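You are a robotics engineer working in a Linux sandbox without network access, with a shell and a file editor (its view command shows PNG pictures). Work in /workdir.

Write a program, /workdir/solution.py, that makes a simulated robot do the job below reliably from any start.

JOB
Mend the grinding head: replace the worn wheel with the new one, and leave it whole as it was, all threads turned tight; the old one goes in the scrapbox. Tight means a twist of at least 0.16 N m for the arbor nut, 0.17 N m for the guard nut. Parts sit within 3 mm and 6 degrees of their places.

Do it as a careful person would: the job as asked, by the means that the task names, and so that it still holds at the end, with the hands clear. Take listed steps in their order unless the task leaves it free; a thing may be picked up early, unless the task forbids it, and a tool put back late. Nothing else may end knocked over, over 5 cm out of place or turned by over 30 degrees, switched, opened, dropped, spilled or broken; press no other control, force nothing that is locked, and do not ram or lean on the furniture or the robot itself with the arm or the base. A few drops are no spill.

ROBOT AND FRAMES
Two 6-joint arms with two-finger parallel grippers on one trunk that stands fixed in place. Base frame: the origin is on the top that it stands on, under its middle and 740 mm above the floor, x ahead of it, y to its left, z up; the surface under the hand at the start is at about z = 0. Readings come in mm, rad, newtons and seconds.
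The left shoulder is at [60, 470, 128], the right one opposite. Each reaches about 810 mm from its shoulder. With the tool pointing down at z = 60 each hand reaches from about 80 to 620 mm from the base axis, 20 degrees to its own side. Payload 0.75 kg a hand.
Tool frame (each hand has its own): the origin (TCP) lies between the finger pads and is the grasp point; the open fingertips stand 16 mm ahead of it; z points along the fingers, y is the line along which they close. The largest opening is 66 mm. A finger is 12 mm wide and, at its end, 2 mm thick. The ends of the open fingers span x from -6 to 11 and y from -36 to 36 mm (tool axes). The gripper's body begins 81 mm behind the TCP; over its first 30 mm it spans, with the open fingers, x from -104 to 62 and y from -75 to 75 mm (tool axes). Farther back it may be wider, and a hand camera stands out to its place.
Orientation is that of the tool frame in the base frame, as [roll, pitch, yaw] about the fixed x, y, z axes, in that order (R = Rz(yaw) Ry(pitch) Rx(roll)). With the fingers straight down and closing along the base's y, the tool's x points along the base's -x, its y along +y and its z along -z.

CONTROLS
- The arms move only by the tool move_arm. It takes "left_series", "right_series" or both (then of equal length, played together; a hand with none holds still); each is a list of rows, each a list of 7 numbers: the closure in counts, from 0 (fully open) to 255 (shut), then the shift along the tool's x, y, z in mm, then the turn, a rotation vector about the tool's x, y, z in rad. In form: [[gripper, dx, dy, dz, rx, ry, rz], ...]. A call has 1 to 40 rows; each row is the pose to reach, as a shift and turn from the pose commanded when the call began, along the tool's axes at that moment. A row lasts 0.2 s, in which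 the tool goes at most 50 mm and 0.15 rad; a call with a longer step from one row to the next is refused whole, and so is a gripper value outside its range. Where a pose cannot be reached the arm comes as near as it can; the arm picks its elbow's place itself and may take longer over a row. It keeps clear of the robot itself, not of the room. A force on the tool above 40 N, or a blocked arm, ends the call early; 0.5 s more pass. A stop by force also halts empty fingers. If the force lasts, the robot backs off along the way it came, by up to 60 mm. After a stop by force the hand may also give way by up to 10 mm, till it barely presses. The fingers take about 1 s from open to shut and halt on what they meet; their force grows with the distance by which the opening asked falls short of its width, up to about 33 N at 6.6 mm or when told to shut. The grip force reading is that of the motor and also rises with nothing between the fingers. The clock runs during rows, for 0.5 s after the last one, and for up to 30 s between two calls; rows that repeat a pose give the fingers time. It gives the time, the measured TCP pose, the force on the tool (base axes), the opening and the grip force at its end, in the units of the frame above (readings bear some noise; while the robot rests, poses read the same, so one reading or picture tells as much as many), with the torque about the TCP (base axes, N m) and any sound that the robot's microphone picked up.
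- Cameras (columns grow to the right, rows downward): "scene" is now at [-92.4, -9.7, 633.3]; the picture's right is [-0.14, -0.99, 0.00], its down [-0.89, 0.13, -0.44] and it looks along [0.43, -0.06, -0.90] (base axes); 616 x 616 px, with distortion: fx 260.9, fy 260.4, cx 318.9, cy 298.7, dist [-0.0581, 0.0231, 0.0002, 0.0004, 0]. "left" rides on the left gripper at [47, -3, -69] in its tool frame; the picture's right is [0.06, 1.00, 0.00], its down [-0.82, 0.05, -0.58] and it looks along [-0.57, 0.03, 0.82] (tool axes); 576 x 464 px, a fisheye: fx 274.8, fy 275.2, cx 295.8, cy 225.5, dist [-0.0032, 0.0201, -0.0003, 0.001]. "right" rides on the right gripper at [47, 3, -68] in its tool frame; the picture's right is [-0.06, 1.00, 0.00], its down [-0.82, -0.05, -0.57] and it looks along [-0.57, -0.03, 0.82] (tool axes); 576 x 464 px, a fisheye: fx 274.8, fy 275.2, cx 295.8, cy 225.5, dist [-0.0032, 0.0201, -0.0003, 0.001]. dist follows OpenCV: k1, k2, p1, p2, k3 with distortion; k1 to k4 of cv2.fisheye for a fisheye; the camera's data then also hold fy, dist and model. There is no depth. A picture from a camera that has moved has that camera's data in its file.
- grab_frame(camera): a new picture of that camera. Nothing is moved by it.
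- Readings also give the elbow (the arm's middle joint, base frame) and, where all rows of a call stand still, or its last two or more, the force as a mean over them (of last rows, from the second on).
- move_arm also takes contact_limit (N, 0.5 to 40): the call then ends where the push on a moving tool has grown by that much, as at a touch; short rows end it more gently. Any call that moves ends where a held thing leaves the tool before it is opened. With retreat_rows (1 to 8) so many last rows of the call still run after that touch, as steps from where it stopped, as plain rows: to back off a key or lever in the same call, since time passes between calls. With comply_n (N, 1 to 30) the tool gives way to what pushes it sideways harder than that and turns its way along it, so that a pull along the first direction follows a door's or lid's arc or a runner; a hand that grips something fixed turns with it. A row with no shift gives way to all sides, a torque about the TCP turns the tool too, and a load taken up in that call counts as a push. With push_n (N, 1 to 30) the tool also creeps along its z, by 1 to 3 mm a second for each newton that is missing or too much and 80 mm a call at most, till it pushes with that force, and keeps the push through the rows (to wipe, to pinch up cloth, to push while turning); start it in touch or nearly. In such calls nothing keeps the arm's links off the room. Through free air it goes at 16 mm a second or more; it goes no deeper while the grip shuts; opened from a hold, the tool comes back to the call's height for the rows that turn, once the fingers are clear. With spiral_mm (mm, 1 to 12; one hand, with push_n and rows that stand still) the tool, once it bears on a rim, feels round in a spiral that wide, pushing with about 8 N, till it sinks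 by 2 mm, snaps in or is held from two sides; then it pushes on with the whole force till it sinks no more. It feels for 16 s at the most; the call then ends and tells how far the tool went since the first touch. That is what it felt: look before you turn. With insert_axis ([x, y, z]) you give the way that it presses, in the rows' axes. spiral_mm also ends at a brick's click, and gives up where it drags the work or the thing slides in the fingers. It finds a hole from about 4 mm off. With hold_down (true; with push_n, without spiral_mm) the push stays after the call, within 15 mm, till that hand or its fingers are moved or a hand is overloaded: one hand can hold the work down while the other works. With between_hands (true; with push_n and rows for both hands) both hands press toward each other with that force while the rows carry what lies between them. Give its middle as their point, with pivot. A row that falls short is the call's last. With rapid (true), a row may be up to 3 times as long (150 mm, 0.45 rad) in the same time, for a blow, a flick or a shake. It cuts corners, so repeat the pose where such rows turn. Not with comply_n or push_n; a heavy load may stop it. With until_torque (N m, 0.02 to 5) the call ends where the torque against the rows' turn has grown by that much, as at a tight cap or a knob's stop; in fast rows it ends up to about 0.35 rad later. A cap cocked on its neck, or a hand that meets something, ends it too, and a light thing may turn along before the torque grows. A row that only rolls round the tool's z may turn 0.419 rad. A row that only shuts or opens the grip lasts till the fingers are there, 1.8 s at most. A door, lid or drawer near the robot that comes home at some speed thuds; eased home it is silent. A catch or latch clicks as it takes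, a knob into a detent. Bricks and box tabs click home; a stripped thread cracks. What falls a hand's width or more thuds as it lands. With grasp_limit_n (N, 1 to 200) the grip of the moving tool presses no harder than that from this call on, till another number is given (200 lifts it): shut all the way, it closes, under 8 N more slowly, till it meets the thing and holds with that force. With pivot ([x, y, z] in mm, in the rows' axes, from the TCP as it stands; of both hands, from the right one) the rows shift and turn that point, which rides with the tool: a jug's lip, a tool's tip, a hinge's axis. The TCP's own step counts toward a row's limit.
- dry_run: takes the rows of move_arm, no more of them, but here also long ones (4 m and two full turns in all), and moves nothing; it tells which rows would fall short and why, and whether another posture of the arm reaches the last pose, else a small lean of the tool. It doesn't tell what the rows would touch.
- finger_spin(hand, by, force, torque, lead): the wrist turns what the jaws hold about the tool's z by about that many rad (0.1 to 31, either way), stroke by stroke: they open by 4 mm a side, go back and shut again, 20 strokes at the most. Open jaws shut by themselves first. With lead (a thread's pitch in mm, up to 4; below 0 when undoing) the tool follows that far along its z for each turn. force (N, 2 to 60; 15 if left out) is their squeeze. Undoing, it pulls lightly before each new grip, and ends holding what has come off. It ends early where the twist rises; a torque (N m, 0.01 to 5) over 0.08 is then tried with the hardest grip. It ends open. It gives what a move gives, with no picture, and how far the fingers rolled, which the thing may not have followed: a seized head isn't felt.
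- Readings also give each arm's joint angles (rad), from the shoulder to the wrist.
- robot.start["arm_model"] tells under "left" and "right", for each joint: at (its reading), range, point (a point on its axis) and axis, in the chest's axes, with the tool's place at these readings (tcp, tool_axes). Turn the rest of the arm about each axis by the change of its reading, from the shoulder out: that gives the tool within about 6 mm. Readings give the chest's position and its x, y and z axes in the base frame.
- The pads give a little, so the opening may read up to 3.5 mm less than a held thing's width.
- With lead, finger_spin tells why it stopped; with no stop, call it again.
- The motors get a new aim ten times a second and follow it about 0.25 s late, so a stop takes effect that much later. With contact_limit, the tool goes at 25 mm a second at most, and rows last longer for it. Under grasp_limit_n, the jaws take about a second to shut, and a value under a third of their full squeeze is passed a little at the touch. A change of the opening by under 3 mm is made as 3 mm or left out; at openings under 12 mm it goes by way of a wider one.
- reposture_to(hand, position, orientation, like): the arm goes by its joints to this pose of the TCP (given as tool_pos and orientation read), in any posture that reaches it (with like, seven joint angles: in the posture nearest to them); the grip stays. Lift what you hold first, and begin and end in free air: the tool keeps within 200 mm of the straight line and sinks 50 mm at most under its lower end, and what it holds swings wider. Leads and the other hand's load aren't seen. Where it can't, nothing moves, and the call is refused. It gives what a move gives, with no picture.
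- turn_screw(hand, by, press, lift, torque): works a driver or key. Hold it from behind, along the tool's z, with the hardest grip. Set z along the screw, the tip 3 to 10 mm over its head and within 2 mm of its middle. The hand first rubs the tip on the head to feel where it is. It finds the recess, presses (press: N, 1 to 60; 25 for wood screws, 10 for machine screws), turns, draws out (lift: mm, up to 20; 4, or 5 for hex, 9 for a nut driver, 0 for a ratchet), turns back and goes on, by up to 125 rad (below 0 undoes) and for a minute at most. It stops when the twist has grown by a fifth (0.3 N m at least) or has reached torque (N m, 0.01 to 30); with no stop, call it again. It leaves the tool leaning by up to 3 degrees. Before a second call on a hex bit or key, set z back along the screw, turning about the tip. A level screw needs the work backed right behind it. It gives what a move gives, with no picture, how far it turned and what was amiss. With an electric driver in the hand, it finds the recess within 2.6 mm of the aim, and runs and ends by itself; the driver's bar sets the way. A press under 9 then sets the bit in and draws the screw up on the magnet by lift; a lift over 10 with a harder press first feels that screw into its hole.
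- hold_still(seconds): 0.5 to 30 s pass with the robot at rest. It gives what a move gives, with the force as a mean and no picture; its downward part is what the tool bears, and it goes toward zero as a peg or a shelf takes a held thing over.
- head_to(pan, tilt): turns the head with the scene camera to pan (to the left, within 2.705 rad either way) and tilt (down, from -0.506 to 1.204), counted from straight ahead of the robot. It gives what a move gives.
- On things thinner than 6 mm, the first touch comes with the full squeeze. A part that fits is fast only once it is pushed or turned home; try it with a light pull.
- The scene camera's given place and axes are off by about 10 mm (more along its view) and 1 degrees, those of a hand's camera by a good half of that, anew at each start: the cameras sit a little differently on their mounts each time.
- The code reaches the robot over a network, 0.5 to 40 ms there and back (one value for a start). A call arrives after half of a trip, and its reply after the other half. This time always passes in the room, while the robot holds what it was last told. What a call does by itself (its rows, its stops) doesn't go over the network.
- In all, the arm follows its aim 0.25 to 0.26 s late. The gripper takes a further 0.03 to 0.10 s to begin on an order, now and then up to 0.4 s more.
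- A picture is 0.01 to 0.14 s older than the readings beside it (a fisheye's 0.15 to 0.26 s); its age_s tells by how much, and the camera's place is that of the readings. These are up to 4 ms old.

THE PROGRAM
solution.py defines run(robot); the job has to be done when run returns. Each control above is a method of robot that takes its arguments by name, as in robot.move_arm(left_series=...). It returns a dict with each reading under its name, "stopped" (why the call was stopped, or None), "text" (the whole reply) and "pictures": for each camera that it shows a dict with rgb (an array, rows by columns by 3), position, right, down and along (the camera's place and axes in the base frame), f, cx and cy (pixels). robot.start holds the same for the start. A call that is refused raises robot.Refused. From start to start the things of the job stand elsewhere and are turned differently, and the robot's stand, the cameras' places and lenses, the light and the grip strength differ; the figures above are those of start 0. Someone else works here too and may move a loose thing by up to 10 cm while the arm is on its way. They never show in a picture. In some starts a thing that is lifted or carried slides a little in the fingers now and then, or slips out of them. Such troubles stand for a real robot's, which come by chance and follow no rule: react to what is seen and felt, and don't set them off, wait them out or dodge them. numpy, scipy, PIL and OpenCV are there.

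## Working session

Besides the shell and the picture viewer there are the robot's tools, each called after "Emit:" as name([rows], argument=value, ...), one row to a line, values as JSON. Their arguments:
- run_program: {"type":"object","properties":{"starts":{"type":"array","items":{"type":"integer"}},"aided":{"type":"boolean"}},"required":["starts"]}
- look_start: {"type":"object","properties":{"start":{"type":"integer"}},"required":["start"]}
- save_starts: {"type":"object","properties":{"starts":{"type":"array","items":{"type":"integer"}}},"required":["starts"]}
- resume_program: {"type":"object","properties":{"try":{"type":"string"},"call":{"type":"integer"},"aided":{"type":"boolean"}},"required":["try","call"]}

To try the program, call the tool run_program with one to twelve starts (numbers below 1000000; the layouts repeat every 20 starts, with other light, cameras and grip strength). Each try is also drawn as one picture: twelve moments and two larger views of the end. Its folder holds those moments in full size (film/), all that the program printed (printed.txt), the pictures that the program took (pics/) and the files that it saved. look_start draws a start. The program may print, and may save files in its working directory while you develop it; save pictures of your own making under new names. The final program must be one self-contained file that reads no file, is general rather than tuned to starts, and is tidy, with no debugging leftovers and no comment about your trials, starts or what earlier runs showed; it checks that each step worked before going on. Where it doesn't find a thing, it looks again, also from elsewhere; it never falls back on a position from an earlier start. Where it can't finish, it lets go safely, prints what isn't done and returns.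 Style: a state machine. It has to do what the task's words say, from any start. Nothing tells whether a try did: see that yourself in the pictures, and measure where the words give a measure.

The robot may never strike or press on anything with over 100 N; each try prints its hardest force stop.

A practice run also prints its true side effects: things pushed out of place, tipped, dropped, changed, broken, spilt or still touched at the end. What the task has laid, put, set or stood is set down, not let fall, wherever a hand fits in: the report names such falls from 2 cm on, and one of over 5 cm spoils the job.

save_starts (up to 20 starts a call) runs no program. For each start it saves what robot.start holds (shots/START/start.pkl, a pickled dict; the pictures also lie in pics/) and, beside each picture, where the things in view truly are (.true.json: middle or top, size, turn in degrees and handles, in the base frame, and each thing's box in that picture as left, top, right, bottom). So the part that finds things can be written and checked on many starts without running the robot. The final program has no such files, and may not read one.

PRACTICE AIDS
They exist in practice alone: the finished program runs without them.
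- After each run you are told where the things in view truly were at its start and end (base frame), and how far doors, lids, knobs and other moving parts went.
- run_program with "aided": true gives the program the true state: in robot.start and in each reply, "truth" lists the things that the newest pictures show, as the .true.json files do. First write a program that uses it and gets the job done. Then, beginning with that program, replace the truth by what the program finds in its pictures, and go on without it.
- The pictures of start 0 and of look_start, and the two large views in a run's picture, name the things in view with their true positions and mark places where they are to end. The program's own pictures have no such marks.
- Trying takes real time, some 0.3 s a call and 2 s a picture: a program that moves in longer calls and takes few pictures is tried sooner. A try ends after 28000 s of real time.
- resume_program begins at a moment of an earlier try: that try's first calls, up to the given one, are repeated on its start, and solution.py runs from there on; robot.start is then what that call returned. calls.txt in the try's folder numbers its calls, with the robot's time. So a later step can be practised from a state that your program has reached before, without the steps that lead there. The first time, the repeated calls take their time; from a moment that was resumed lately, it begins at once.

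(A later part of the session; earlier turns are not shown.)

```bash
cd /workdir; cat src/d_arm.py
```

```text
# ---------------------------------------------------------------- arms

JOINTS = [0, 1, 3, 4, 5, 6]
SAG = np.array([[0, 0, -0.008, 0, 0, 0], [0, -4.7e-5, 0, 0, 0, 0]])
FRICTION = np.array([[0.0017, 0.0052, 0.0065, 0.0015, 0.003, 0.0028], [0, 3.1e-5, 0, 0, 0, 0]])
WRIST_RANGE = 2.75
TOUCH = 5.0
FULL_OPENING = 66.0
SHUT = 255
ERROR_SPREAD = np.r_[0.04, 0.02, 0.02, 0.06, 0.04, 0.06, 0.015, 0.015, 12, 12, 3, 0.4, 0.3, 0.5, 0.004, 0.004]
LOCAL_SPREAD = np.array([0.5, 0.5, 0.6, 0.003, 0.003, 0.003])


class Link:
    """The robot's controls, with the newest readings."""

    def __init__(self, robot):
        self.robot, self.readings = robot, robot.start

    def call(self, control, **arguments):
        reply = getattr(self.robot, control)(**arguments)
        if 'left_tool_pos' in reply:
            self.readings = reply
        return reply

    def picture(self, camera):
        return View(self.call('grab_frame', camera=camera)['pictures'][camera])


class Arm:
    """One arm. A Kalman filter learns from the pictures how its true pose differs from the read one.

    The filter's state: six joint offsets, the flex of shoulder and elbow, the shift of the base, the tool's shift
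    and lean, and a remainder that only holds near the last picture.
    """

    def __init__(self, link, side, base):
        self.link, self.side, self.base = link, side, base
        model = link.robot.start['arm_model'][side]
        chest = pose(np.array(link.readings['chest axes']).T, link.readings['chest position'])
        self.zero, self.limits = np.array(model['at'])[JOINTS], np.array(model['range'])[JOINTS]
        self.pivots = apply(chest, np.array(model['point'])[JOINTS])
        self.axes = np.array(model['axis'])[JOINTS] @ chest[:3, :3].T
        self.axes /= norm(self.axes)[:, None]
        self.home = chest @ pose(Rotation.from_matrix(np.array(model['tool_axes']).T).as_matrix(), model['tcp'])
        self.length = norm(self.pivots[2] - self.pivots[1]) + norm(self.pivots[4] - self.pivots[2])
        self.hand = norm(self.home[:3, 3] - self.pivots[4])
        self.error = np.zeros(22)
        self.error_spread = np.diag(np.r_[ERROR_SPREAD, LOCAL_SPREAD] ** 2)
        self.seen_at = self.joints()
        self.lead, self.push = np.zeros(6), np.zeros(6)
        self.closure, self.mount, self.load, self.corrected = 0, None, None, False

    @property
    def shoulder(self):
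        return apply(self.base, self.pivots[1]) + self.error[8:11]

    def read(self, name):
        return self.link.readings[f'{self.side}_{name}']

    def read_pose(self):
        return pose(Rotation.from_euler('xyz', self.read('orientation')).as_matrix(), self.read('tool_pos'))

    def forward(self, joints):
        """The tool's pose in the base frame for these joint readings, and how it moves with each."""
        frame, axes, pivots = np.eye(4), [], []
        for axis, pivot, angle in zip(self.axes, self.pivots, joints - self.zero):
            axes.append(frame[:3, :3] @ axis)
            pivots.append(apply(frame, pivot))
            turn = rot(axis * angle)
            frame = frame @ pose(turn, pivot - turn @ pivot)
        frame = frame @ self.home
        return frame, np.c_[np.cross(axes, frame[:3, 3] - np.array(pivots)), axes].T

    def joints(self):
        """The joint readings, refined by the finer reading of the tool's pose."""
        joints = np.array(self.read('joint angles'))[JOINTS]
        frame, jacobian = self.forward(joints)
        weights = np.array([0.2, 0.2, 0.2, 0.002, 0.002, 0.002]) ** -2.0
        return joints + np.linalg.solve(jacobian.T @ (jacobian * weights[:, None]) + np.eye(6) / 0.001 ** 2,
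                                        jacobian.T @ (weights * difference(self.read_pose(), frame)))

    def truly(self, joints):
        """The tool's true pose in the head's frame, and how it moves with each number of the filter's state."""
        error = self.error
        lever = self.forward(joints)[1][2, 1:3] / 500
        frame, jacobian = self.forward(joints + error[:6] + np.r_[0, error[6:8] * lever, 0, 0, 0])
        frame = self.base @ frame @ twist(np.r_[error[11:16], 0])
        jacobian = np.kron(np.eye(2), self.base[:3, :3]) @ jacobian
        tool = np.kron(np.eye(2), frame[:3, :3])[:, :5]
        frame = pose(rot(error[19:22]) @ frame[:3, :3], frame[:3, 3] + error[8:11] + error[16:19])
        return frame, np.c_[jacobian, jacobian[:, 1:3] * lever, np.eye(6)[:, :3], tool, np.eye(6)]

    def pose(self):
        return self.truly(self.joints())[0]

    def camera_spread(self):
        """Lets the local remainder fade with the way since the last picture; gives the spread of the camera's pose."""
        joints = self.joints()
        kept = np.r_[np.ones(16), np.full(6, 0.97 * np.exp(-norm((joints - self.seen_at) * [1, 1, 1, 1, 1, 0.3]) / 0.5))]
        self.seen_at, self.error = joints, self.error * kept
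        self.error_spread = self.error_spread * np.outer(kept, kept)
        self.error_spread[16:, 16:] += np.diag(LOCAL_SPREAD ** 2 * (1 - kept[16:] ** 2))
        frame, jacobian = self.truly(joints)
        camera = frame @ self.mount
        carry = np.eye(6)
        carry[:3, 3:] = np.cross(np.eye(3), camera[:3, 3] - frame[:3, 3]).T
        self.seen_through = np.kron(np.eye(2), camera[:3, :3].T) @ carry @ jacobian
        return self.seen_through @ self.error_spread @ self.seen_through.T

    def learn(self, fit):
        before = self.seen_through @ self.error_spread @ self.seen_through.T
        gain = self.error_spread @ self.seen_through.T @ np.linalg.inv(before)
        self.error = self.error + gain @ fit.shift
        self.error_spread = self.error_spread - gain @ (before - fit.spread) @ gain.T
        for _ in range(3):
            frame, jacobian = self.truly(self.seen_at)
            gain = self.error_spread @ jacobian.T @ np.linalg.inv(jacobian @ self.error_spread @ jacobian.T)
            self.error = self.error + gain @ difference(fit.camera @ inv(self.mount), frame)

    def stretch(self, target):
        """How far the wrist lies from the shoulder at this pose, as a share of the stretched arm."""
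        return norm(apply(target, [0, 0, -self.hand]) - self.shoulder) / self.length

    def solve(self, target, joints):
        for _ in range(40):
            frame, jacobian = self.truly(joints)
            miss = difference(target, frame)
            if norm(miss[:3]) < 0.01 and norm(miss[3:]) < 1e-4:
                return joints
            step = np.linalg.solve(jacobian[:, :6], miss)
            joints = joints + step * min(1.0, 0.3 / np.abs(step).max())
            joints[2] = max(joints[2], self.limits[2, 0])
        raise Trouble(f'the {self.side} arm does not reach that far')

    def bearing(self, frame):
        return np.arctan2(*(frame[:2, 3] - self.shoulder[:2])[::-1])

    def wrist(self, frame):
        """The roll of the wrist that this pose takes."""
        return wrap(self.bearing(frame) - heading(frame))

    def line(self, start, target, stride):
        """Poses along the straight way, turning the way that the wrist allows."""
        turn = wrap(self.bearing(target) - self.bearing(start)) - self.wrist(target) + self.wrist(start)
        lean = rotvec(spun(start, turn)[:3, :3].T @ target[:3, :3])
        shift = target[:3, 3] - start[:3, 3]
        count = int(np.ceil(max(norm(shift) / stride, (abs(turn) + norm(lean)) / 0.11, 1)))
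        return [pose(spun(start, share * turn)[:3, :3] @ rot(share * lean), start[:3, 3] + share * shift)
                for share in np.arange(1, count + 1) / count]

    def dead_band(self, joints):
        """Middle and half width of the band in which a joint does not follow its aim; both grow with the reach."""
        lever = np.array([1, abs(self.forward(joints)[1][2, 1])])
        return lever @ SAG, lever @ FRICTION

    def send(self, rows, **options):
        """Plays the rows. Gives whether a limit among the options ended them; any other stop is a trouble."""
        stopped = self.link.call('move_arm', **{f'{self.side}_series': rows}, **options)['stopped']
        if stopped:
            self.lead, self.push = -self.dead_band(self.joints())[0], np.zeros(6)
            if 'left the tool' in stopped and self.load:
                self.load.holder, self.load.pose, self.load.lost = None, self.pose() @ self.load.pose, True
                self.load = None
                raise Trouble(f'the {self.side} hand lost what it held')
            if not options:
                raise Trouble(f'the {self.side} arm was stopped: {stopped}')
        return bool(stopped)

    def move(self, *targets, stride=22.0, pressing=False):
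        """Goes through the targets in straight lines. Each joint's aim leads by its friction, so that it keeps to the way.

        A pressing move keeps up the push that the last one left; any other lets it off.
        """
        joints = self.joints()
        aim = self.forward(joints + self.dead_band(joints)[0] + self.lead + self.push)[0]
        lead, push, aims = self.lead, self.push * pressing, []
        for start, target in zip((self.pose(), *targets), targets):
            for frame in self.line(start, target, stride):
                last, joints = joints, self.solve(frame, joints)
                sag, friction = self.dead_band(joints)
                lead = np.clip(lead + 10 * (joints - last), -friction, friction)
                aims.append(self.forward(joints + sag + lead + push)[0])
            aims.append(aims[-1])
        for first in range(0, len(aims), 40):
            chunk = aims[first:first + 40]
            self.send([[self.closure, *untwist(inv(aim) @ frame).tolist()] for frame in chunk])
            aim = chunk[-1]
        ahead = joints + lead + push - self.joints()
        self.lead = np.clip(ahead, -friction, friction)
        self.push = (ahead - self.lead) * pressing

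    def settle(self, target, within=0.6, tries=6):
        """Corrects the pose until the tool is at the target."""
        for _ in range(tries):
            miss = difference(target, self.pose())
            if max(norm(miss[:2]), 0.6 * abs(miss[2]), 60 * norm(miss[3:])) < within:
                return
            self.move(target, stride=7.0)

    def lift(self, height):
        self.move(shifted(self.pose(), z=height), stride=6.0)

    def lower(self, target, guided=-np.inf):
        """Steps down until the hand bears on something, then eases off. Gives how far over the target that is.

        Below the height guided the hand goes where the pin leads it.
        """
        unloaded = None
        for _ in range(60):
            now = self.pose()
            over = now[2, 3] - target[2, 3]
            if over < -6:
                break
            step = shifted(target, z=over - (3.0 if over > 4.5 else 1.5))
            if now[2, 3] < guided:
                step[:2, 3] = now[:2, 3]
            self.move(step, pressing=True)
            force = self.read('contact_force')[2]
            unloaded = min(force, 2.0) if unloaded is None else unloaded
            if force > unloaded + TOUCH:
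                break
        self.move(self.pose())
        return self.pose()[2, 3] - target[2, 3]

    def aim_fingers(self, opening):
        self.closure = SHUT if opening is None else max(0, int(round(SHUT * (1 - opening / FULL_OPENING))))

    def grip(self, opening=None):
        """Opens the fingers to that width, or shuts them; gives the width that they end at."""
        self.aim_fingers(opening)
        self.send([[self.closure, 0, 0, 0, 0, 0, 0]] * 3)
        return self.read('opening')

    def roll(self, angle, sink=0.0, step=0.41, **options):
        """Turns the tool about its own axis while it sinks along it; a positive angle tightens a thread."""
        count = int(np.ceil(abs(angle) / step))
        shares = [*np.linspace(0, 1, max(count, 1) + 1), 1]
        return self.send([[self.closure, 0, 0, sink * share, 0, 0, angle * share] for share in shares], **options)
```

```bash
cd /workdir; cat src/e_cell.py
```

```text
# ---------------------------------------------------------------- the bench

ON_BENCH = [6, 6, 0.3, 0.003, 0.003, 0.08]
ON_PIN = [0.7, 0.7, 4, 0.02, 0.02, 0.02]
IN_HAND = [3, 0.5, 3, 0.02, 0.08, 0.05]
SCENE_SPREAD = np.diag([8, 8, 12, 0.02, 0.02, 0.02]) ** 2
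SEEN = 0.42
REACH = 0.991
HAND_BOXES = np.array([[[30, -18, -81], [70, 18, -52]], [[-104, -75, -111], [62, 75, -81]],
                       [[-110, -80, -260], [85, 80, -111]]], float)
FINGER_BOXES = np.array([[[-10, 0, -5], [13, 10, 16]], [[-19, 0, -30], [18, 22, -5]], [[-27, 0, -81], [26, 30, -30]]], float)
FINGERTIP = 16.0


def turns(level, yaws, lean=np.eye(4)):
    return [at(0, 0, level, yaw) @ lean for yaw in yaws]


def gap(points, boxes):
    """How far the nearest point lies outside the boxes."""
    return np.maximum(boxes[:, None, 0] - points, points - boxes[:, None, 1]).max(2).min(initial=100)


class Cell:
    """The bench as the program knows it: what stands where, how to see it, and how to get about."""

    def __init__(self, robot):
        self.link = Link(robot)
        self.head = Part('grinding head', HEAD, np.eye(4))
        self.left_nut = Piece('left guard nut', GUARD_NUT, POST_Y, 110, STUD_TOP, 24.4, 20, pitch=1.0)
        self.right_nut = Piece('right guard nut', GUARD_NUT, -POST_Y, 110, STUD_TOP, 24.4, 20, pitch=1.0)
        self.guard = Piece('guard', GUARD, 0, 105, STUD_TOP, 25.4, 24)
        self.arbor_nut = Piece('arbor nut', ARBOR_NUT, 0, 75, SPINDLE_TOP, 30, 21, pitch=1.5)
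        self.flange = Piece('flange', FLANGE, 0, 65, SPINDLE_TOP, 36, 17.8)
        self.worn_wheel = Piece('worn wheel', WORN_WHEEL, 0, 45, SPINDLE_TOP, 55, 19)
        self.new_wheel = Piece('new wheel', NEW_WHEEL, 0, 45, SPINDLE_TOP, 56, 19)
        self.box, self.board, self.rest = Part('scrapbox', SCRAPBOX), Part('board', BOARD), Part('guard rest', REST)
        self.leaflet, self.trunk = Part('leaflet', LEAFLET), Part('trunk', TRUNK)
        self.head.seated, self.new_wheel.seated, self.new_wheel.pose = True, False, None
        self.parts = [self.head, self.left_nut, self.right_nut, self.guard, self.arbor_nut, self.flange,
                      self.worn_wheel, self.new_wheel, self.box, self.board, self.rest, self.leaflet, self.trunk]
        self.base = np.eye(4)
        self.arms = [Arm(self.link, side, self.base) for side in ('left', 'right')]

    def standing(self):
        return [part for part in self.parts if part.pose is not None and not part.holder and not part.lost]

    # ------------------------------------------------------------ seeing

    def survey(self):
        """Calibrates the hand cameras, and finds the head and what stands around it."""
        for arm in self.arms:
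            home = self.home(arm)
            arm.move(shifted(home, z=arm.pose()[2, 3] - home[2, 3]), home)
            arm.grip(FULL_OPENING)
            self.calibrate(arm)
        view = self.scene()
        self.find_head(view)
        for part in (self.new_wheel, self.box, self.board):
            self.find(part, view)
        self.rest.pose = self.board.pose @ REST_ON_BOARD
        self.recognise(view, self.leaflet)

    def calibrate(self, arm):
        for _ in range(4):
            view = self.link.picture(arm.side)
            arm.mount, share = fit_mount(view, inv(arm.read_pose()) @ view.read_pose, arm.read('opening'))
            if share > 0.6:
                return
            arm.move(spun(arm.pose(), 0.4))
        raise Trouble(f'the {arm.side} camera does not show the fingers')

    def scene(self):
        view = self.link.picture('scene')
        view.camera = self.base @ view.read_pose
        return view

    def find_head(self, view):
        """Moves the frame of all work to the head."""
        poses = {part: part.pose for part in self.parts if part.seated}
        fits, camera = [], view.camera
        for place in search(view, self.guard, turns(105, np.arange(-3, 4) * 0.15), apply(self.base, [300, 0, 0]), 350)[:5]:
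            view.camera = self.guard.seat @ inv(place) @ camera
            fits.append(Fit(view, poses, poses, {}, SCENE_SPREAD / 4, (4, 3, 3)))
        best = max(fits, key=lambda fit: fit.share(*poses), default=None)
        if best is None or best.share(*poses) < SEEN:
            self.link.call('head_to', pan=np.random.uniform(-0.4, 0.4), tilt=1.1)
            raise Trouble('the grinding head is not in view')
        middle = apply(view.read_pose @ inv(best.camera), [0, 0, 60])
        self.base = inv(at(*middle[:2], 0, heading(view.read_pose @ inv(best.camera))))
        view.camera, self.trunk.pose = self.base @ view.read_pose, self.base
        for arm in self.arms:
            arm.base = self.base

    def postures(self, part):
        """The ways in which a part may stand, each at the origin of the bench."""
        if part is self.box:
            return turns(0, np.arange(9) * np.pi / 18)
        if part is self.board:
            return turns(0, np.arange(-5, 6) * 0.06)
        if part is self.leaflet:
            return turns(0, np.arange(-5, 6) * 0.09, LEAFLET_LEAN)
        if part in (self.rest, self.guard):
            level = (REST_ON_BOARD if part is self.rest else REST_ON_BOARD @ GUARD_ON_REST)[2, 3]
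            return turns(level, heading(self.rest.pose) + np.arange(-4, 5) * 0.07)
        return turns(0, [0]) + turns(BOARD_TOP, [0])

    def plausible(self, part, place):
        """Whether the part could stand there: on what is under it, and not where its twin is."""
        twins = [other for other in self.standing() if other is not part and other.solids is part.solids]
        if isinstance(part, Piece) and part.round and self.board.pose is not None:
            if abs(self.level(place) - place[2, 3]) > 5:
                return False
        return all(apart(twin.pose, place) > 18 for twin in twins)

    def level(self, place):
        return BOARD_TOP if gap(apply(inv(self.board.pose), [[*place[:2, 3], 5]]), boxes_of(BOARD[:1])) < 0 else 0.0

    def guesses(self, view, part, radius):
        middle = apply(self.base, [300, 0, 0]) if part.pose is None else part.pose[:3, 3]
        return [place for place in search(view, part, self.postures(part), middle, radius) if self.plausible(part, place)]

    def recognise(self, view, part, radius=480):
        """Looks for the part in a picture of the scene camera."""
        fits = [Fit(view, {part: place}, [part], {part: ON_BENCH}, np.eye(6) * 1e-8, (4, 3, 3))
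                for place in self.guesses(view, part, radius)[:6]]
        best = max(fits, key=lambda fit: fit.share(part), default=None)
        if best is None or best.share(part) < SEEN:
            return False
        part.pose, part.lost = best.poses[part], False
        return True

    def find(self, part, view=None):
        """Looks for the part with the scene camera; if need be with the hands out of the way, and from other sides."""
        if self.recognise(view or self.scene(), part):
            return
        for arm in self.arms:
            self.travel(arm, self.home(arm))
        for pan in (0.4, -0.4, 0.0):
            self.link.call('head_to', pan=pan, tilt=1.15)
            if self.recognise(self.scene(), part):
                return
        raise Trouble(f'the {part.name} is nowhere in view')

    def look(self, arm, *sought):
        """Corrects the arm by a picture of its camera, and measures the held part and the sought ones.

        Gives whether all of them were recognised.
        """
        view = self.link.picture(arm.side)
        view.hide_fingers(arm.mount, arm.read('opening'))
        spread = arm.camera_spread()
        view.camera = arm.pose() @ arm.mount
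        poses = {part: part.pose for part in self.standing()}
        anchors = [part for part in poses if part.seated and part not in sought]
        loose = {part: ON_PIN if part.seated else ON_BENCH for part in sought}
        if arm.load:
            poses[arm.load], loose[arm.load] = inv(arm.mount) @ arm.load.pose, IN_HAND

        def attempt(changed, reaches=(12, 8, 5, 3), first_guess=None):
            return Fit(view, {**poses, **changed}, anchors + list(loose), loose, spread, reaches, arm.load, first_guess)

        fit = attempt({})
        if not arm.corrected:
            starts = [np.r_[0, 0, 0, x, y, 0] * 0.08 for x in range(-2, 3) for y in range(-2, 3)]
            fit = max((attempt({}, (20, 14, 9, 5, 3), start) for start in starts), key=lambda f: f.share(*anchors))
            if fit.share(*anchors) < SEEN:
                raise Trouble(f'the {arm.side} camera does not show the head')
        for part in loose:
            if fit.share(part) < SEEN + 0.2:
                if part is arm.load:
                    others = [inv(arm.mount) @ twist([x, 0, z, 0, lean, 0]) @ part.pose
                              for x in (-4, 0, 4) for z in (0, 5) for lean in (-0.15, 0.15)]
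                elif part.seated:
                    others = [shifted(part.pose, z=z) for z in (-5, 5, 10)]
                else:
                    others = self.guesses(view, part, 140)[:5]
                fit = max([fit] + [attempt({part: other}) for other in others], key=lambda f: f.share(part))
                poses[part] = fit.poses[part] if fit.share(part) > SEEN else poses[part]
        seen = [part for part in loose if fit.share(part) > SEEN]
        if fit.share(*anchors, *seen) > 0.3:
            arm.learn(fit)
            arm.corrected = True
        for part in seen:
            part.pose = arm.mount @ fit.poses[part] if part is arm.load else fit.poses[part]
        self.last = view, fit, loose
        return len(seen) == len(loose)

    # ------------------------------------------------------------ getting about

    def home(self, arm):
        return self.base @ hand_down([230, 380 if arm.side == 'left' else -380, 220], 0)

    def obstacles(self, *but):
        return np.vstack([apply(part.pose, part.cloud) for part in self.standing() if part not in but])

    def room(self, tool, opening, points, load=None):
        """How far the hand at this pose, with what it holds, keeps from those points that lie over its lowest end."""
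        fingers = FINGER_BOXES + [0, opening / 2, 0]
        boxes = np.vstack([HAND_BOXES, fingers, np.sort(fingers * [1, -1, 1], 1)])
        points = points[norm(points[:, :2] - tool[:2, 3]) < 190]
        room = gap(apply(inv(tool), points[points[:, 2] > tool[2, 3] - FINGERTIP - 0.5]), boxes)
        return min(room, gap(apply(inv(tool @ load.pose), points), boxes_of(load.solids))) if load else room

    def best_tool(self, arm, place, hold, opening, turnable, but=(), lift=0.0):
        """The tool's pose that has a part at place when it is held so; turned about the part for the most room."""
        points, now, options = self.obstacles(*but), arm.pose(), []
        for angle in np.arange(36) * np.pi / 18 if turnable else [0]:
            tool = spun(place, angle) @ inv(hold)
            if abs(arm.wrist(tool)) < WRIST_RANGE and arm.stretch(shifted(tool, z=lift)) < REACH:
                room = min(self.room(shifted(tool, z=z), opening, points) for z in (0, lift / 2, lift))
                turning = abs(arm.wrist(tool) - arm.wrist(now)) + 0.5 * abs(arm.wrist(tool))
                if room > 2:
                    options.append((min(room, 16) - 1.5 * turning, tool))
        return max(options, key=lambda option: option[0])[1] if options else None

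    def route(self, arm, target):
        """Corners of a short, low way to the target that keeps clear of everything."""
        start, points, opening = arm.pose(), self.obstacles(), arm.read('opening')
        ends = [(end, self.room(end, opening, points, arm.load)) for end in (start, target)]

        def raised(frame, height):
            while height > frame[2, 3] and arm.stretch(shifted(frame, z=height - frame[2, 3])) > REACH - 0.005:
                height -= 4
            return shifted(frame, z=max(0, height - frame[2, 3]))

        def is_clear(frame):
            wanted = min(12, *(room + 0.4 * apart(frame, end) - 1.5 for end, room in ends))
            over = 8 if min(apart(frame, end) for end, _ in ends) > 5 else 0
            return (arm.stretch(frame) < REACH + 0.003 and self.room(frame, opening, points, arm.load) >= wanted
                    and self.room(shifted(frame, z=-over), opening, points, arm.load) >= min(wanted, 0))

        def is_open(a, b, known={}):
            key = a.tobytes() + b.tobytes()
            if key not in known:
                frames = arm.line(a, b, 10)
                known[key] = all(map(is_clear, frames[::-5])) and all(map(is_clear, frames))
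            return known[key]

        detours = [[]] + [[shifted(end, size * np.cos(angle), size * np.sin(angle))] for end in (start, target)
                          for size in (28, 90) for angle in np.arange(12) * np.pi / 6]
        ways = [[raised(frame, max(start[2, 3], target[2, 3]) + rise) for frame in (start, *detour, target)] + [target]
                for rise in range(0, 200, 20) for detour in detours]
        for way in sorted(ways, key=lambda way: 15 * len(way) + sum(norm(np.diff([start[:3, 3]] + [f[:3, 3] for f in way], axis=0)))):
            if is_open(start, way[0]) and all(is_open(a, b) for a, b in zip(way[-2::-1], way[:0:-1])):
                return [b for a, b in zip([start] + way, way) if norm(difference(a, b)) > 0.01] or [target]
        raise Trouble(f'the {arm.side} hand finds no free way')

    def travel(self, arm, target):
        """Takes the hand to the target, once the other one is out of the way."""
        for other in self.arms:
            if other is not arm and apart(other.pose(), self.home(other)) > 40 and apart(target, self.home(arm)) > 1:
                self.travel(other, self.home(other))
        if norm(difference(target, arm.pose()) * [1, 1, 1, 60, 60, 60]) > 1:
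            arm.move(*self.route(arm, target))

    def free_spots(self, piece, near):
        """Places on the bench or the board with nothing around them, the nearest first."""
        points = self.obstacles(piece)
        radius = piece.width / 2
        spots = [self.base @ at(x, y, 0) for x in range(110, 420, 15) for y in range(-330, 400, 15)]
        for spot in sorted(spots, key=lambda spot: apart(spot, near)):
            edge = gap(apply(inv(self.board.pose), [[*spot[:2, 3], 5]]), boxes_of(BOARD[:1]) * [1, 1, 100] - [0, 0, 500])
            spot = shifted(spot, z=self.level(spot))
            around = points[points[:, 2] > spot[2, 3] + 2]
            if abs(edge) > radius + 20 and norm(around[:, :2] - spot[:2, 3]).min() > radius + 25:
                yield spot


def boxes_of(solids):
    return np.array([[solid.low, solid.high] for solid in solids])
```

```bash
cd /workdir; cat src/f_job.py; cat dev/dbg.py; cat dev/build.sh
```

```text
# ---------------------------------------------------------------- the job

PAD_MIDDLE = 2.0
THREAD_TURNS = 6.2
TIGHT = 0.30
ATTEMPTS = 6


def hold_of(piece, aside=PAD_MIDDLE):
    """The piece's pose in the tool's frame when it is taken as meant."""
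    return pose(DOWN, [aside, 0, piece.grip])


class Job:
    """The state machine. A state's action may be repeated after a trouble: it goes by where its piece is now."""

    def __init__(self, robot):
        self.cell = cell = Cell(robot)
        self.states = {
            'survey': (cell.survey, None, 'left guard nut off'),
            'left guard nut off': (self.set_aside, cell.left_nut, 'right guard nut off'),
            'right guard nut off': (self.set_aside, cell.right_nut, 'guard off'),
            'guard off': (self.rest_guard, cell.guard, 'arbor nut off'),
            'arbor nut off': (self.set_aside, cell.arbor_nut, 'flange off'),
            'flange off': (self.set_aside, cell.flange, 'worn wheel in the scrapbox'),
            'worn wheel in the scrapbox': (self.scrap, cell.worn_wheel, 'new wheel on'),
            'new wheel on': (self.mount, cell.new_wheel, 'flange on'),
            'flange on': (self.mount, cell.flange, 'arbor nut on'),
            'arbor nut on': (self.mount, cell.arbor_nut, 'guard on'),
            'guard on': (self.mount, cell.guard, 'right guard nut on'),
            'right guard nut on': (self.mount, cell.right_nut, 'left guard nut on'),
            'left guard nut on': (self.mount, cell.left_nut, 'hands clear'),
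            'hands clear': (self.clear_hands, None, 'done')}

    def run(self, state='survey'):
        failures = 0
        while state != 'done':
            action, piece, following = self.states[state]
            try:
                action(piece) if piece else action()
                state, failures = following, 0
            except (Trouble, self.cell.link.robot.Refused) as trouble:
                failures += 1
                print(f'{state}: {trouble}')
                if failures == ATTEMPTS:
                    return self.give_up(state)
        print('The new wheel is on, the nuts are tight and the worn wheel is in the scrapbox.')

    def give_up(self, state):
        states = list(self.states)
        print('Not done:', ', '.join(states[states.index(state):]))

    # ------------------------------------------------------------ states

    def set_aside(self, piece):
        arm = self.take(piece)
        self.put(arm, self.parking(piece, [arm]))

    def rest_guard(self, guard):
        cell = self.cell
        arm = self.take(guard, shifted(cell.rest.pose @ GUARD_ON_REST, z=70))
        self.put(arm, self.hover_at(arm, cell.rest, GUARD_ON_REST, 70))

    def scrap(self, wheel):
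        cell, inside = self.cell, at(0, 0, BOX_FLOOR)
        arm = self.take(wheel, shifted(cell.box.pose @ inside, z=45))
        self.put(arm, self.hover_at(arm, cell.box, inside, 45))

    def mount(self, piece):
        if not piece.seated:
            self.slide_on(self.take(piece, piece.over_seat()))
        if piece.pitch:
            self.tighten(self.arm_for(piece, piece.over_seat()), piece)

    def clear_hands(self):
        for arm in self.cell.arms:
            self.cell.travel(arm, self.cell.home(arm))

    # ------------------------------------------------------------ taking

    def arm_for(self, piece, *places):
        """The arm that has the piece at all these places with the least stretch, if one reaches."""
        def stretch(arm):
            return max(arm.stretch(hand_down(place[:3, 3] + piece.grip * UP, 0)) for place in places)
        arm = min(self.cell.arms, key=stretch)
        return arm if stretch(arm) < REACH - 0.003 else None

    def ready(self, arm):
        """Before its first work an arm looks at the head from two sides, to learn how far off its readings are."""
        if not arm.corrected:
            side = 1 if arm.side == 'left' else -1
            for y, yaw in ((100, 0), (80, -0.9)):
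                self.cell.travel(arm, hand_down([0, side * y, 180], side * yaw))
                self.cell.look(arm)

    def take(self, piece, *goals):
        """Gets the piece into a hand that also reaches the goals, by way of the bench if need be; gives that arm."""
        cell = self.cell
        for _ in range(5):
            if piece.lost:
                cell.find(piece)
            if piece.holder:
                arm = piece.holder
                if all(arm.stretch(hand_down(goal[:3, 3] + piece.grip * UP, 0)) < REACH for goal in goals):
                    return arm
                self.put(arm, self.parking(piece, cell.arms))
            origin = piece.over_seat() if piece.seated else shifted(piece.pose, z=self.hover(piece))
            arm = self.arm_for(piece, origin, *goals) or self.arm_for(piece, origin)
            if arm is None:
                raise Trouble(f'the {piece.name} is out of reach')
            self.ready(arm)
            if piece.seated and piece.pitch:
                self.unscrew(arm, piece)
            else:
                self.pick(arm, piece)
        raise Trouble(f'the {piece.name} could not be taken')

    def hover(self, piece):
        """How far the hand rises from its grip to look at the piece, and to have it clear of where it stood."""
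        if piece.seated:
            return piece.over_seat()[2, 3] - piece.seat[2, 3]
        return piece.top + 20 if piece.round else 70

    def pick(self, arm, piece):
        cell, opening, hover = self.cell, min(piece.width + 16, FULL_OPENING), self.hover(piece)
        tool = cell.best_tool(arm, piece.pose, hold_of(piece), opening, piece.round, [piece], hover)
        if tool is None:
            raise Trouble(f'there is no room for the hand at the {piece.name}')
        arm.grip(FULL_OPENING)
        cell.travel(arm, shifted(tool, z=max(hover, piece.top + FINGERTIP + 8 - piece.grip)))
        for height in (7, 0):
            before = piece.pose
            if not cell.look(arm, piece) and not piece.seated:
                piece.lost = True
                return
            if apart(before, piece.pose) > 15:
                return
            place = pose(spun(piece.pose, heading(tool) - heading(piece.pose) if piece.round else 0)[:3, :3], piece.pose[:3, 3])
            tool = at(*place[:3, 3], heading(place)) @ inv(hold_of(piece))
            if height:
                arm.aim_fingers(opening)
                arm.settle(shifted(tool, z=arm.pose()[2, 3] - tool[2, 3]), within=1.5)
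            arm.move(shifted(tool, z=height), stride=6.0)
        arm.settle(tool, within=0.9)
        self.close_on(arm, piece)
        self.hold(arm, piece)
        self.draw_up(arm, hover)

    def close_on(self, arm, piece):
        if not -4 < arm.grip() - piece.width < 2.5:
            arm.grip(piece.width + 16)
            arm.lift(piece.top + 10)
            raise Trouble(f'the fingers did not close on the {piece.name}')

    def hold(self, arm, piece):
        tool = arm.pose()
        piece.pose = inv(tool) @ (spun(piece.pose, heading(tool) - heading(piece.pose)) if piece.round else piece.pose)
        piece.pose[1, 3] = 0
        piece.holder, piece.seated, arm.load = arm, False, piece

    def draw_up(self, arm, height):
        """Lifts the held piece straight up until it truly is that much higher, whether or not it slides in the fingers."""
        piece = arm.load
        wanted = (arm.pose() @ piece.pose)[2, 3] + height
        for _ in range(4):
            short = wanted - (arm.pose() @ piece.pose)[2, 3]
            if short < 1.5:
                return
            arm.lift(short)
            self.cell.look(arm)
        raise Trouble(f'the {piece.name} does not come up')

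    # ------------------------------------------------------------ putting

    def parking(self, piece, arms):
        """A free place near the held piece at which all these arms can take it again."""
        cell, hover = self.cell, piece.top + 20
        for spot in cell.free_spots(piece, piece.holder.pose()):
            if all(arm.stretch(shifted(spot, z=hover) @ inv(hold_of(piece))) < REACH - 0.02 for arm in arms):
                tools = [cell.best_tool(arm, spot, hold_of(piece), FULL_OPENING, True, lift=hover) for arm in arms]
                if all(tool is not None and cell.room(tool, FULL_OPENING, cell.obstacles()) > 12 for tool in tools):
                    return spot
        raise Trouble(f'there is no free place for the {piece.name}')

    def bring(self, arm, place, height):
        """Takes the held piece to that height over the place and looks at it there; gives the piece's pose at the place."""
        piece = arm.load
        tool = self.cell.best_tool(arm, place, piece.pose, piece.width + 9, piece.round, lift=height)
        if tool is None:
            raise Trouble(f'there is no room for the hand to set the {piece.name} down')
        self.cell.travel(arm, shifted(tool, z=height))
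        return tool @ piece.pose

    def hover_at(self, arm, holder, inside, height):
        """Brings the held piece over its place in the holder, wherever that now stands; gives the place."""
        for _ in range(4):
            before = holder.pose
            self.bring(arm, holder.pose @ inside, height)
            if not self.cell.look(arm, holder):
                self.cell.find(holder)
            elif apart(before, holder.pose) < 10:
                return holder.pose @ inside
        raise Trouble(f'the {holder.name} was not found under the hand')

    def line_up(self, arm, place, height, within):
        """Sets the held piece straight over the place by its pose in the fingers; gives the tool's pose at the place."""
        if not self.cell.look(arm):
            raise Trouble(f'the {arm.load.name} is not seen in the fingers')
        if arm.load.round:
            place = spun(place, heading(arm.pose() @ arm.load.pose) - heading(place))
        tool = place @ inv(arm.load.pose)
        arm.settle(shifted(tool, z=height), within)
        return tool

    def put(self, arm, place):
        piece = arm.load
        if apart(arm.pose() @ piece.pose, place) > 15:
            self.bring(arm, place, piece.top + 20)
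        self.line_up(arm, place, (arm.pose() @ piece.pose)[2, 3] - place[2, 3], 1.5)
        arm.move(shifted(arm.pose(), z=place[2, 3] + 9 - (arm.pose() @ piece.pose)[2, 3]), stride=8.0)
        over = arm.lower(self.line_up(arm, place, 7, 1.5))
        if abs(over) > 5:
            arm.lift(self.hover(piece))
            raise Trouble(f'the {piece.name} does not come to rest where it should')
        self.let_go(arm, place[2, 3])
        if not self.cell.look(arm, piece):
            piece.lost = True
            raise Trouble(f'the {piece.name} is not where it was set down')

    def let_go(self, arm, level):
        piece = arm.load
        place = arm.pose() @ piece.pose
        piece.pose, piece.holder, arm.load = at(*place[:2, 3], level, heading(place)), None, None
        arm.grip(piece.width + 8)
        arm.lift(piece.top + FINGERTIP + 8 - (arm.pose()[2, 3] - level))

    def slide_on(self, arm):
        """Slides the held piece over its pin; a nut comes to rest on the start of its thread."""
        cell, piece = self.cell, arm.load
        place = shifted(piece.seat, z=THREAD_TURNS * piece.pitch)
        height = piece.over_seat()[2, 3] - place[2, 3]
        self.bring(arm, place, height + 2)
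        for attempt in range(9):
            aside = 1.2 * (attempt > 1) * rot([0, 0, 2.4 * attempt])[:2, 0]
            self.line_up(arm, place, height, 1.0)
            tool = self.line_up(arm, shifted(place, *aside), height - 1, 0.5)
            over = arm.lower(tool, guided=tool[2, 3] + height - 10)
            if over < 2.5:
                break
            arm.lift(height - over + 1)
        else:
            raise Trouble(f'the {piece.name} does not go on')
        self.let_go(arm, place[2, 3])
        piece.seated, piece.pose = True, place
        if not cell.look(arm, piece) or norm(difference(piece.pose, place)[:3]) > 2.5:
            raise Trouble(f'the {piece.name} does not sit right')

    # ------------------------------------------------------------ threads

    def straddle(self, arm, nut, wrist, grip):
        """Sets the open fingers round the nut, with the wrist wound up for a whole stroke."""
        cell = self.cell
        yaw = arm.bearing(nut.seat) - wrist
        over = hand_down(nut.seat[:3, 3] + [0, 0, THREAD_TURNS * nut.pitch + nut.top + FINGERTIP + 6], yaw)
        arm.grip(nut.width + 16)
        cell.travel(arm, over)
        if not cell.look(arm, nut):
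            raise Trouble(f'the {nut.name} is not seen on its thread')
        arm.settle(over, within=1.5)
        tool = hand_down([*nut.seat[:2, 3], nut.pose[2, 3] + grip], yaw)
        arm.move(shifted(tool, z=2), stride=5.0)
        cell.look(arm, nut)
        arm.settle(tool)

    def wind_back(self, arm, nut, wrist):
        arm.aim_fingers(nut.width + 9)
        arm.roll(wrist - arm.wrist(arm.pose()))

    def unscrew(self, arm, nut):
        stroke = 2 * WRIST_RANGE
        self.straddle(arm, nut, WRIST_RANGE, nut.grip)
        for count in range(1, 13):
            self.close_on(arm, nut)
            arm.roll(-stroke, -nut.pitch * stroke / (2 * np.pi))
            nut.pose = shifted(nut.pose, z=nut.pitch * stroke / (2 * np.pi))
            nut.pose[2, 3] = min(nut.pose[2, 3], nut.seat[2, 3] + (THREAD_TURNS + 0.1) * nut.pitch)
            if nut.pose[2, 3] > nut.seat[2, 3] + THREAD_TURNS * nut.pitch:
                before = arm.pose()
                arm.move(shifted(before, z=5), stride=3.0, pressing=True)
                rise = arm.pose()[2, 3] - before[2, 3]
                if rise > 2.5 and arm.read('contact_force')[2] > -6:
                    nut.pose = shifted(nut.pose, z=rise)
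                    self.hold(arm, nut)
                    return self.draw_up(arm, nut.over_seat()[2, 3] - nut.seat[2, 3] - THREAD_TURNS * nut.pitch - rise)
                arm.move(before)
            self.wind_back(arm, nut, WRIST_RANGE)
        raise Trouble(f'the {nut.name} does not come off')

    def tighten(self, arm, nut):
        self.straddle(arm, nut, -WRIST_RANGE, nut.grip + 2)
        for count in range(14):
            self.close_on(arm, nut)
            while (left := WRIST_RANGE - arm.wrist(arm.pose())) > 0.05:
                twist_now = arm.read('torque')[2]
                if twist_now > TIGHT:
                    break
                if twist_now > 0.1:
                    arm.roll(min(left, 0.07))
                else:
                    arm.roll(left, nut.pitch * left / (2 * np.pi) + (count < 2), step=0.25, until_torque=0.08)
                print('   twist', round(arm.wrist(arm.pose()), 2), arm.read('torque')[2], arm.read('contact_force')[2], arm.pose()[:3, 3])
            else:
                self.wind_back(arm, nut, -WRIST_RANGE)
                continue
            break
        else:
            raise Trouble(f'the {nut.name} does not get tight')
        arm.grip(nut.width + 9)
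        arm.lift(nut.top + 8)
        nut.pose = nut.seat
        if not self.cell.look(arm, nut) or abs(nut.pose[2, 3] - nut.seat[2, 3]) > 1.5:
            raise Trouble(f'the {nut.name} is not down')


def run(robot):
    Job(robot).run()


import pickle, time, traceback, functools
np.set_printoptions(precision=1, suppress=True, linewidth=220)
COUNT = [0]; CALLS = [0]; DEG = np.array([1, 1, 1, 57.3, 57.3, 57.3]); JOB = []; T0 = time.time()
def overlay(view, fit, name, s=2):
    im = cv2.resize(np.clip(view.image, 0, 255).astype(np.uint8)[..., ::-1], None, fx=s, fy=s, interpolation=cv2.INTER_CUBIC)
    if fit is not None and hasattr(fit, 'marks'):
        for p, o, w in zip(*fit.marks):
            cv2.circle(im, tuple(int(v) for v in (p + 0.5) * s * 16 - 8), 16, (0, 255, 0) if abs(o) < 1.3 and w > 0.3 else (255, 255, 0) if w > 0.3 else (255, 0, 255), -1, cv2.LINE_AA, 4)
    COUNT[0] += 1
    cv2.imwrite(f'v{COUNT[0]:03d}.jpg', im, [cv2.IMWRITE_JPEG_QUALITY, 85])
    return COUNT[0]
LAST = {}
import builtins, glob, os, re
def print(*a, **k):
    builtins.print(*a, file=open('log.txt', 'a')); builtins.print(*a, file=open('steps.txt', 'a'))
    if re.match(r'[A-Za-z]', str(a[0])): builtins.print(' '.join(map(str, a))[:150 if 'Trace' not in str(a[0]) else 900])
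_call = Link.call
def _logged(self, control, **arguments):
    reply = _call(self, control, **arguments); CALLS[0] += 1
    if control == 'grab_frame': LAST['pic'] = dict(reply['pictures'][arguments['camera']]); LAST['truth'] = reply.get('truth')
    if control != 'grab_frame' and JOB:
        for a in JOB[0].cell.arms:
            rows = arguments.get(a.side + '_series')
            if rows or arguments.get('hand') == a.side:
                T = a.pose(); extra = {k: v for k, v in arguments.items() if 'series' not in k}
                builtins.print(f"    c{CALLS[0]} t{reply['t']} {len(rows or [])}r {np.round(rows[-1], 2).tolist() if rows else control} {extra or ''} -> {a.side[0].upper()}{T[:3, 3]} w{a.wrist(T):.2f} tilt{np.degrees(tilt(T)):.1f} F{a.read('contact_force')} M{a.read('torque')[2]} o{a.read('opening')} g{a.read('gripper_force')}", reply.get('sound') or '', file=open('steps.txt', 'a'))
                if not rows or re.search('sound|hear|click|thud|crack', reply['text']): builtins.print('      TEXT', reply['text'].replace('\n', '; '), file=open('steps.txt', 'a'))
    if reply.get('stopped'): print('   STOPPED', CALLS[0], reply['stopped'][:150])
    return reply
Link.call = _logged
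def say(a):
    T = a.pose(); return f"{a.side[0].upper()}{T[:3, 3]} yaw{np.degrees(heading(T)):.0f} tilt{np.degrees(tilt(T)):.1f} F{a.read('contact_force')} o{a.read('opening')}"
def short(p): return ''.join(w[:2] for w in p.name.split())
def true_of(cell, part):
    tr = LAST.get('truth'); g = [t for t in (getattr(cell, 'truth0', None) or []) if t['name'] == 'wheel guard']
    if not tr or not g: return ''
    key = {'guard': 'wheel guard', 'flange': 'outer flange', 'board': 'guard board'}.get(part.name, part.name.replace('left ', '').replace('right ', ''))
    here = (part.holder.pose() @ part.pose if part.holder else part.pose)
    c = [(np.array(t['centre']) - [*g[0]['centre'][:2], 0], t) for t in tr if t['name'] == key and 'centre' in t]
    if not c: return ''
    lo, hi = part.cloud.min(0), part.cloud.max(0); mid = apply(here, (lo + hi) / 2)
    c, t = min(c, key=lambda x: norm(x[0] - mid)); return f" true-est{c - mid} tilt{t.get('tilt')}"
_look = Cell.look
def look(self, arm, *sought):
    ok = _look(self, arm, *sought); view, fit, loose = self.last; n = overlay(view, fit, '')
    anchors = [p for p in fit.poses if p.seated and p not in loose]
    print(f'  look{n} c{CALLS[0]} {say(arm)} d{fit.shift * DEG} anch{fit.share(*anchors):.2f}/{sum(fit.expected[p] for p in anchors)}', *[f'\n      {short(p)} {fit.found[p]}/{fit.expected[p]} {untwist(p.pose @ (pose(DOWN, [0, 0, 0]) if p.holder else np.eye(4))) * DEG}{true_of(self, p)}' for p in loose], '' if ok else 'NOT OK')
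    pickle.dump(dict(pic=LAST['pic'], truth=LAST.get('truth'), truth0=getattr(self, 'truth0', None), tool=arm.pose(), side=arm.side, sought=[p.name for p in sought], seated=[p.name for p in self.parts if p.seated], camera=fit.camera, guess=view.camera, mount=arm.mount, opening=arm.read('opening'), held=arm.load and arm.load.name, poses={p.name: (fit.camera @ fit.poses[p] if p.holder else fit.poses[p]) for p in fit.poses}), open(f'v{n:03d}.pkl', 'wb'))
    return ok
Cell.look = look
_rec = Cell.recognise
def recognise(self, view, part, *a, **k):
    ok = _rec(self, view, part, *a, **k); print('  recognise', part.name, ok, None if part.pose is None else untwist(part.pose) * DEG, true_of(self, part) if ok else ''); return ok
Cell.recognise = recognise
_lower = Arm.lower
def lower(self, *a, **k):
    c = CALLS[0]; trace = []; mv = self.move
    def move(*a, **k):
        mv(*a, **k); trace.append(f"{self.pose()[2, 3]:.1f}:{self.read('contact_force')[2]:.0f}")
    self.move = move
    try: r = _lower(self, *a, **k)
    finally: del self.move
    print(f'  lower over {r:.1f}', ' '.join(trace), say(self)); return r
Arm.lower = lower
def snapshot(job):
    c = job.cell; idx = lambda p: None if p is None else c.parts.index(p)
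    return dict(readings={k: v for k, v in c.link.readings.items() if k not in ('pictures', 'text')}, base=c.base, truth0=getattr(c, 'truth0', None), count=COUNT[0], calls=CALLS[0], arms=[{k: (idx(v) if k == 'load' else v) for k, v in a.__dict__.items() if k != 'link'} for a in c.arms],
                parts=[{k: (v and c.arms.index(v) + 1 if k == 'holder' else v) for k, v in p.__dict__.items() if k in ('pose', 'holder', 'seated', 'lost', 'tight')} for p in c.parts])
def restore(job, d):
    c = job.cell; c.base = d['base']; c.truth0 = d['truth0']; COUNT[0] = d['count']; CALLS[0] = d['calls']
    for a, k in zip(c.arms, d['arms']): a.__dict__.update(k); a.load = None if k['load'] is None else c.parts[k['load']]
    for p, k in zip(c.parts, d['parts']): p.__dict__.update(k); p.holder = c.arms[k['holder'] - 1] if k['holder'] else None
def run(robot):
    state = 'survey'
    resumed = robot.start['t'] > 0
    if resumed:
        cks = [pickle.load(open(f, 'rb')) for f in glob.glob(f'/workdir/runs/{RESUME}*/ck*.pkl')]
        d = min(cks, key=lambda d: sum(norm(np.array(d['readings'][k]) - robot.start[k]) for k in ('left_tool_pos', 'right_tool_pos')) + 0.1 * abs(d['readings']['t'] - robot.start['t']))
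        robot.start.setdefault('arm_model', d['arm_model'])
    job = Job(robot); job.cell.truth0 = robot.start.get('truth'); JOB.append(job)
    if resumed: restore(job, d); state = d['state']
    def wrapped(name, action):
        def act(*a):
            print(f"== {name} c{CALLS[0]} t{job.cell.link.readings['t']} real{time.time() - T0:.0f} cpu{time.process_time():.0f}")
            pickle.dump(dict(snapshot(job), state=name, arm_model=robot.start['arm_model']), open(f'ck{CALLS[0]}.pkl', 'wb'))
            if name in UNTIL.split(','): raise KeyboardInterrupt
            return action(*a)
        return act
    job.states = {k: (wrapped(k, v[0]), *v[1:]) for k, v in job.states.items()}
    try: job.run(state)
    except KeyboardInterrupt: pass
    except Exception: print(traceback.format_exc())
    print(f"END c{CALLS[0]} real{time.time() - T0:.0f}")
#!/bin/bash
# build.sh [resume checkpoint] [until state]
cd /workdir; cat src/*.py dev/dbg.py > solution.py
echo "RESUME = '$1'; UNTIL = '$2'" >> solution.py
python3 -m py_compile solution.py
```

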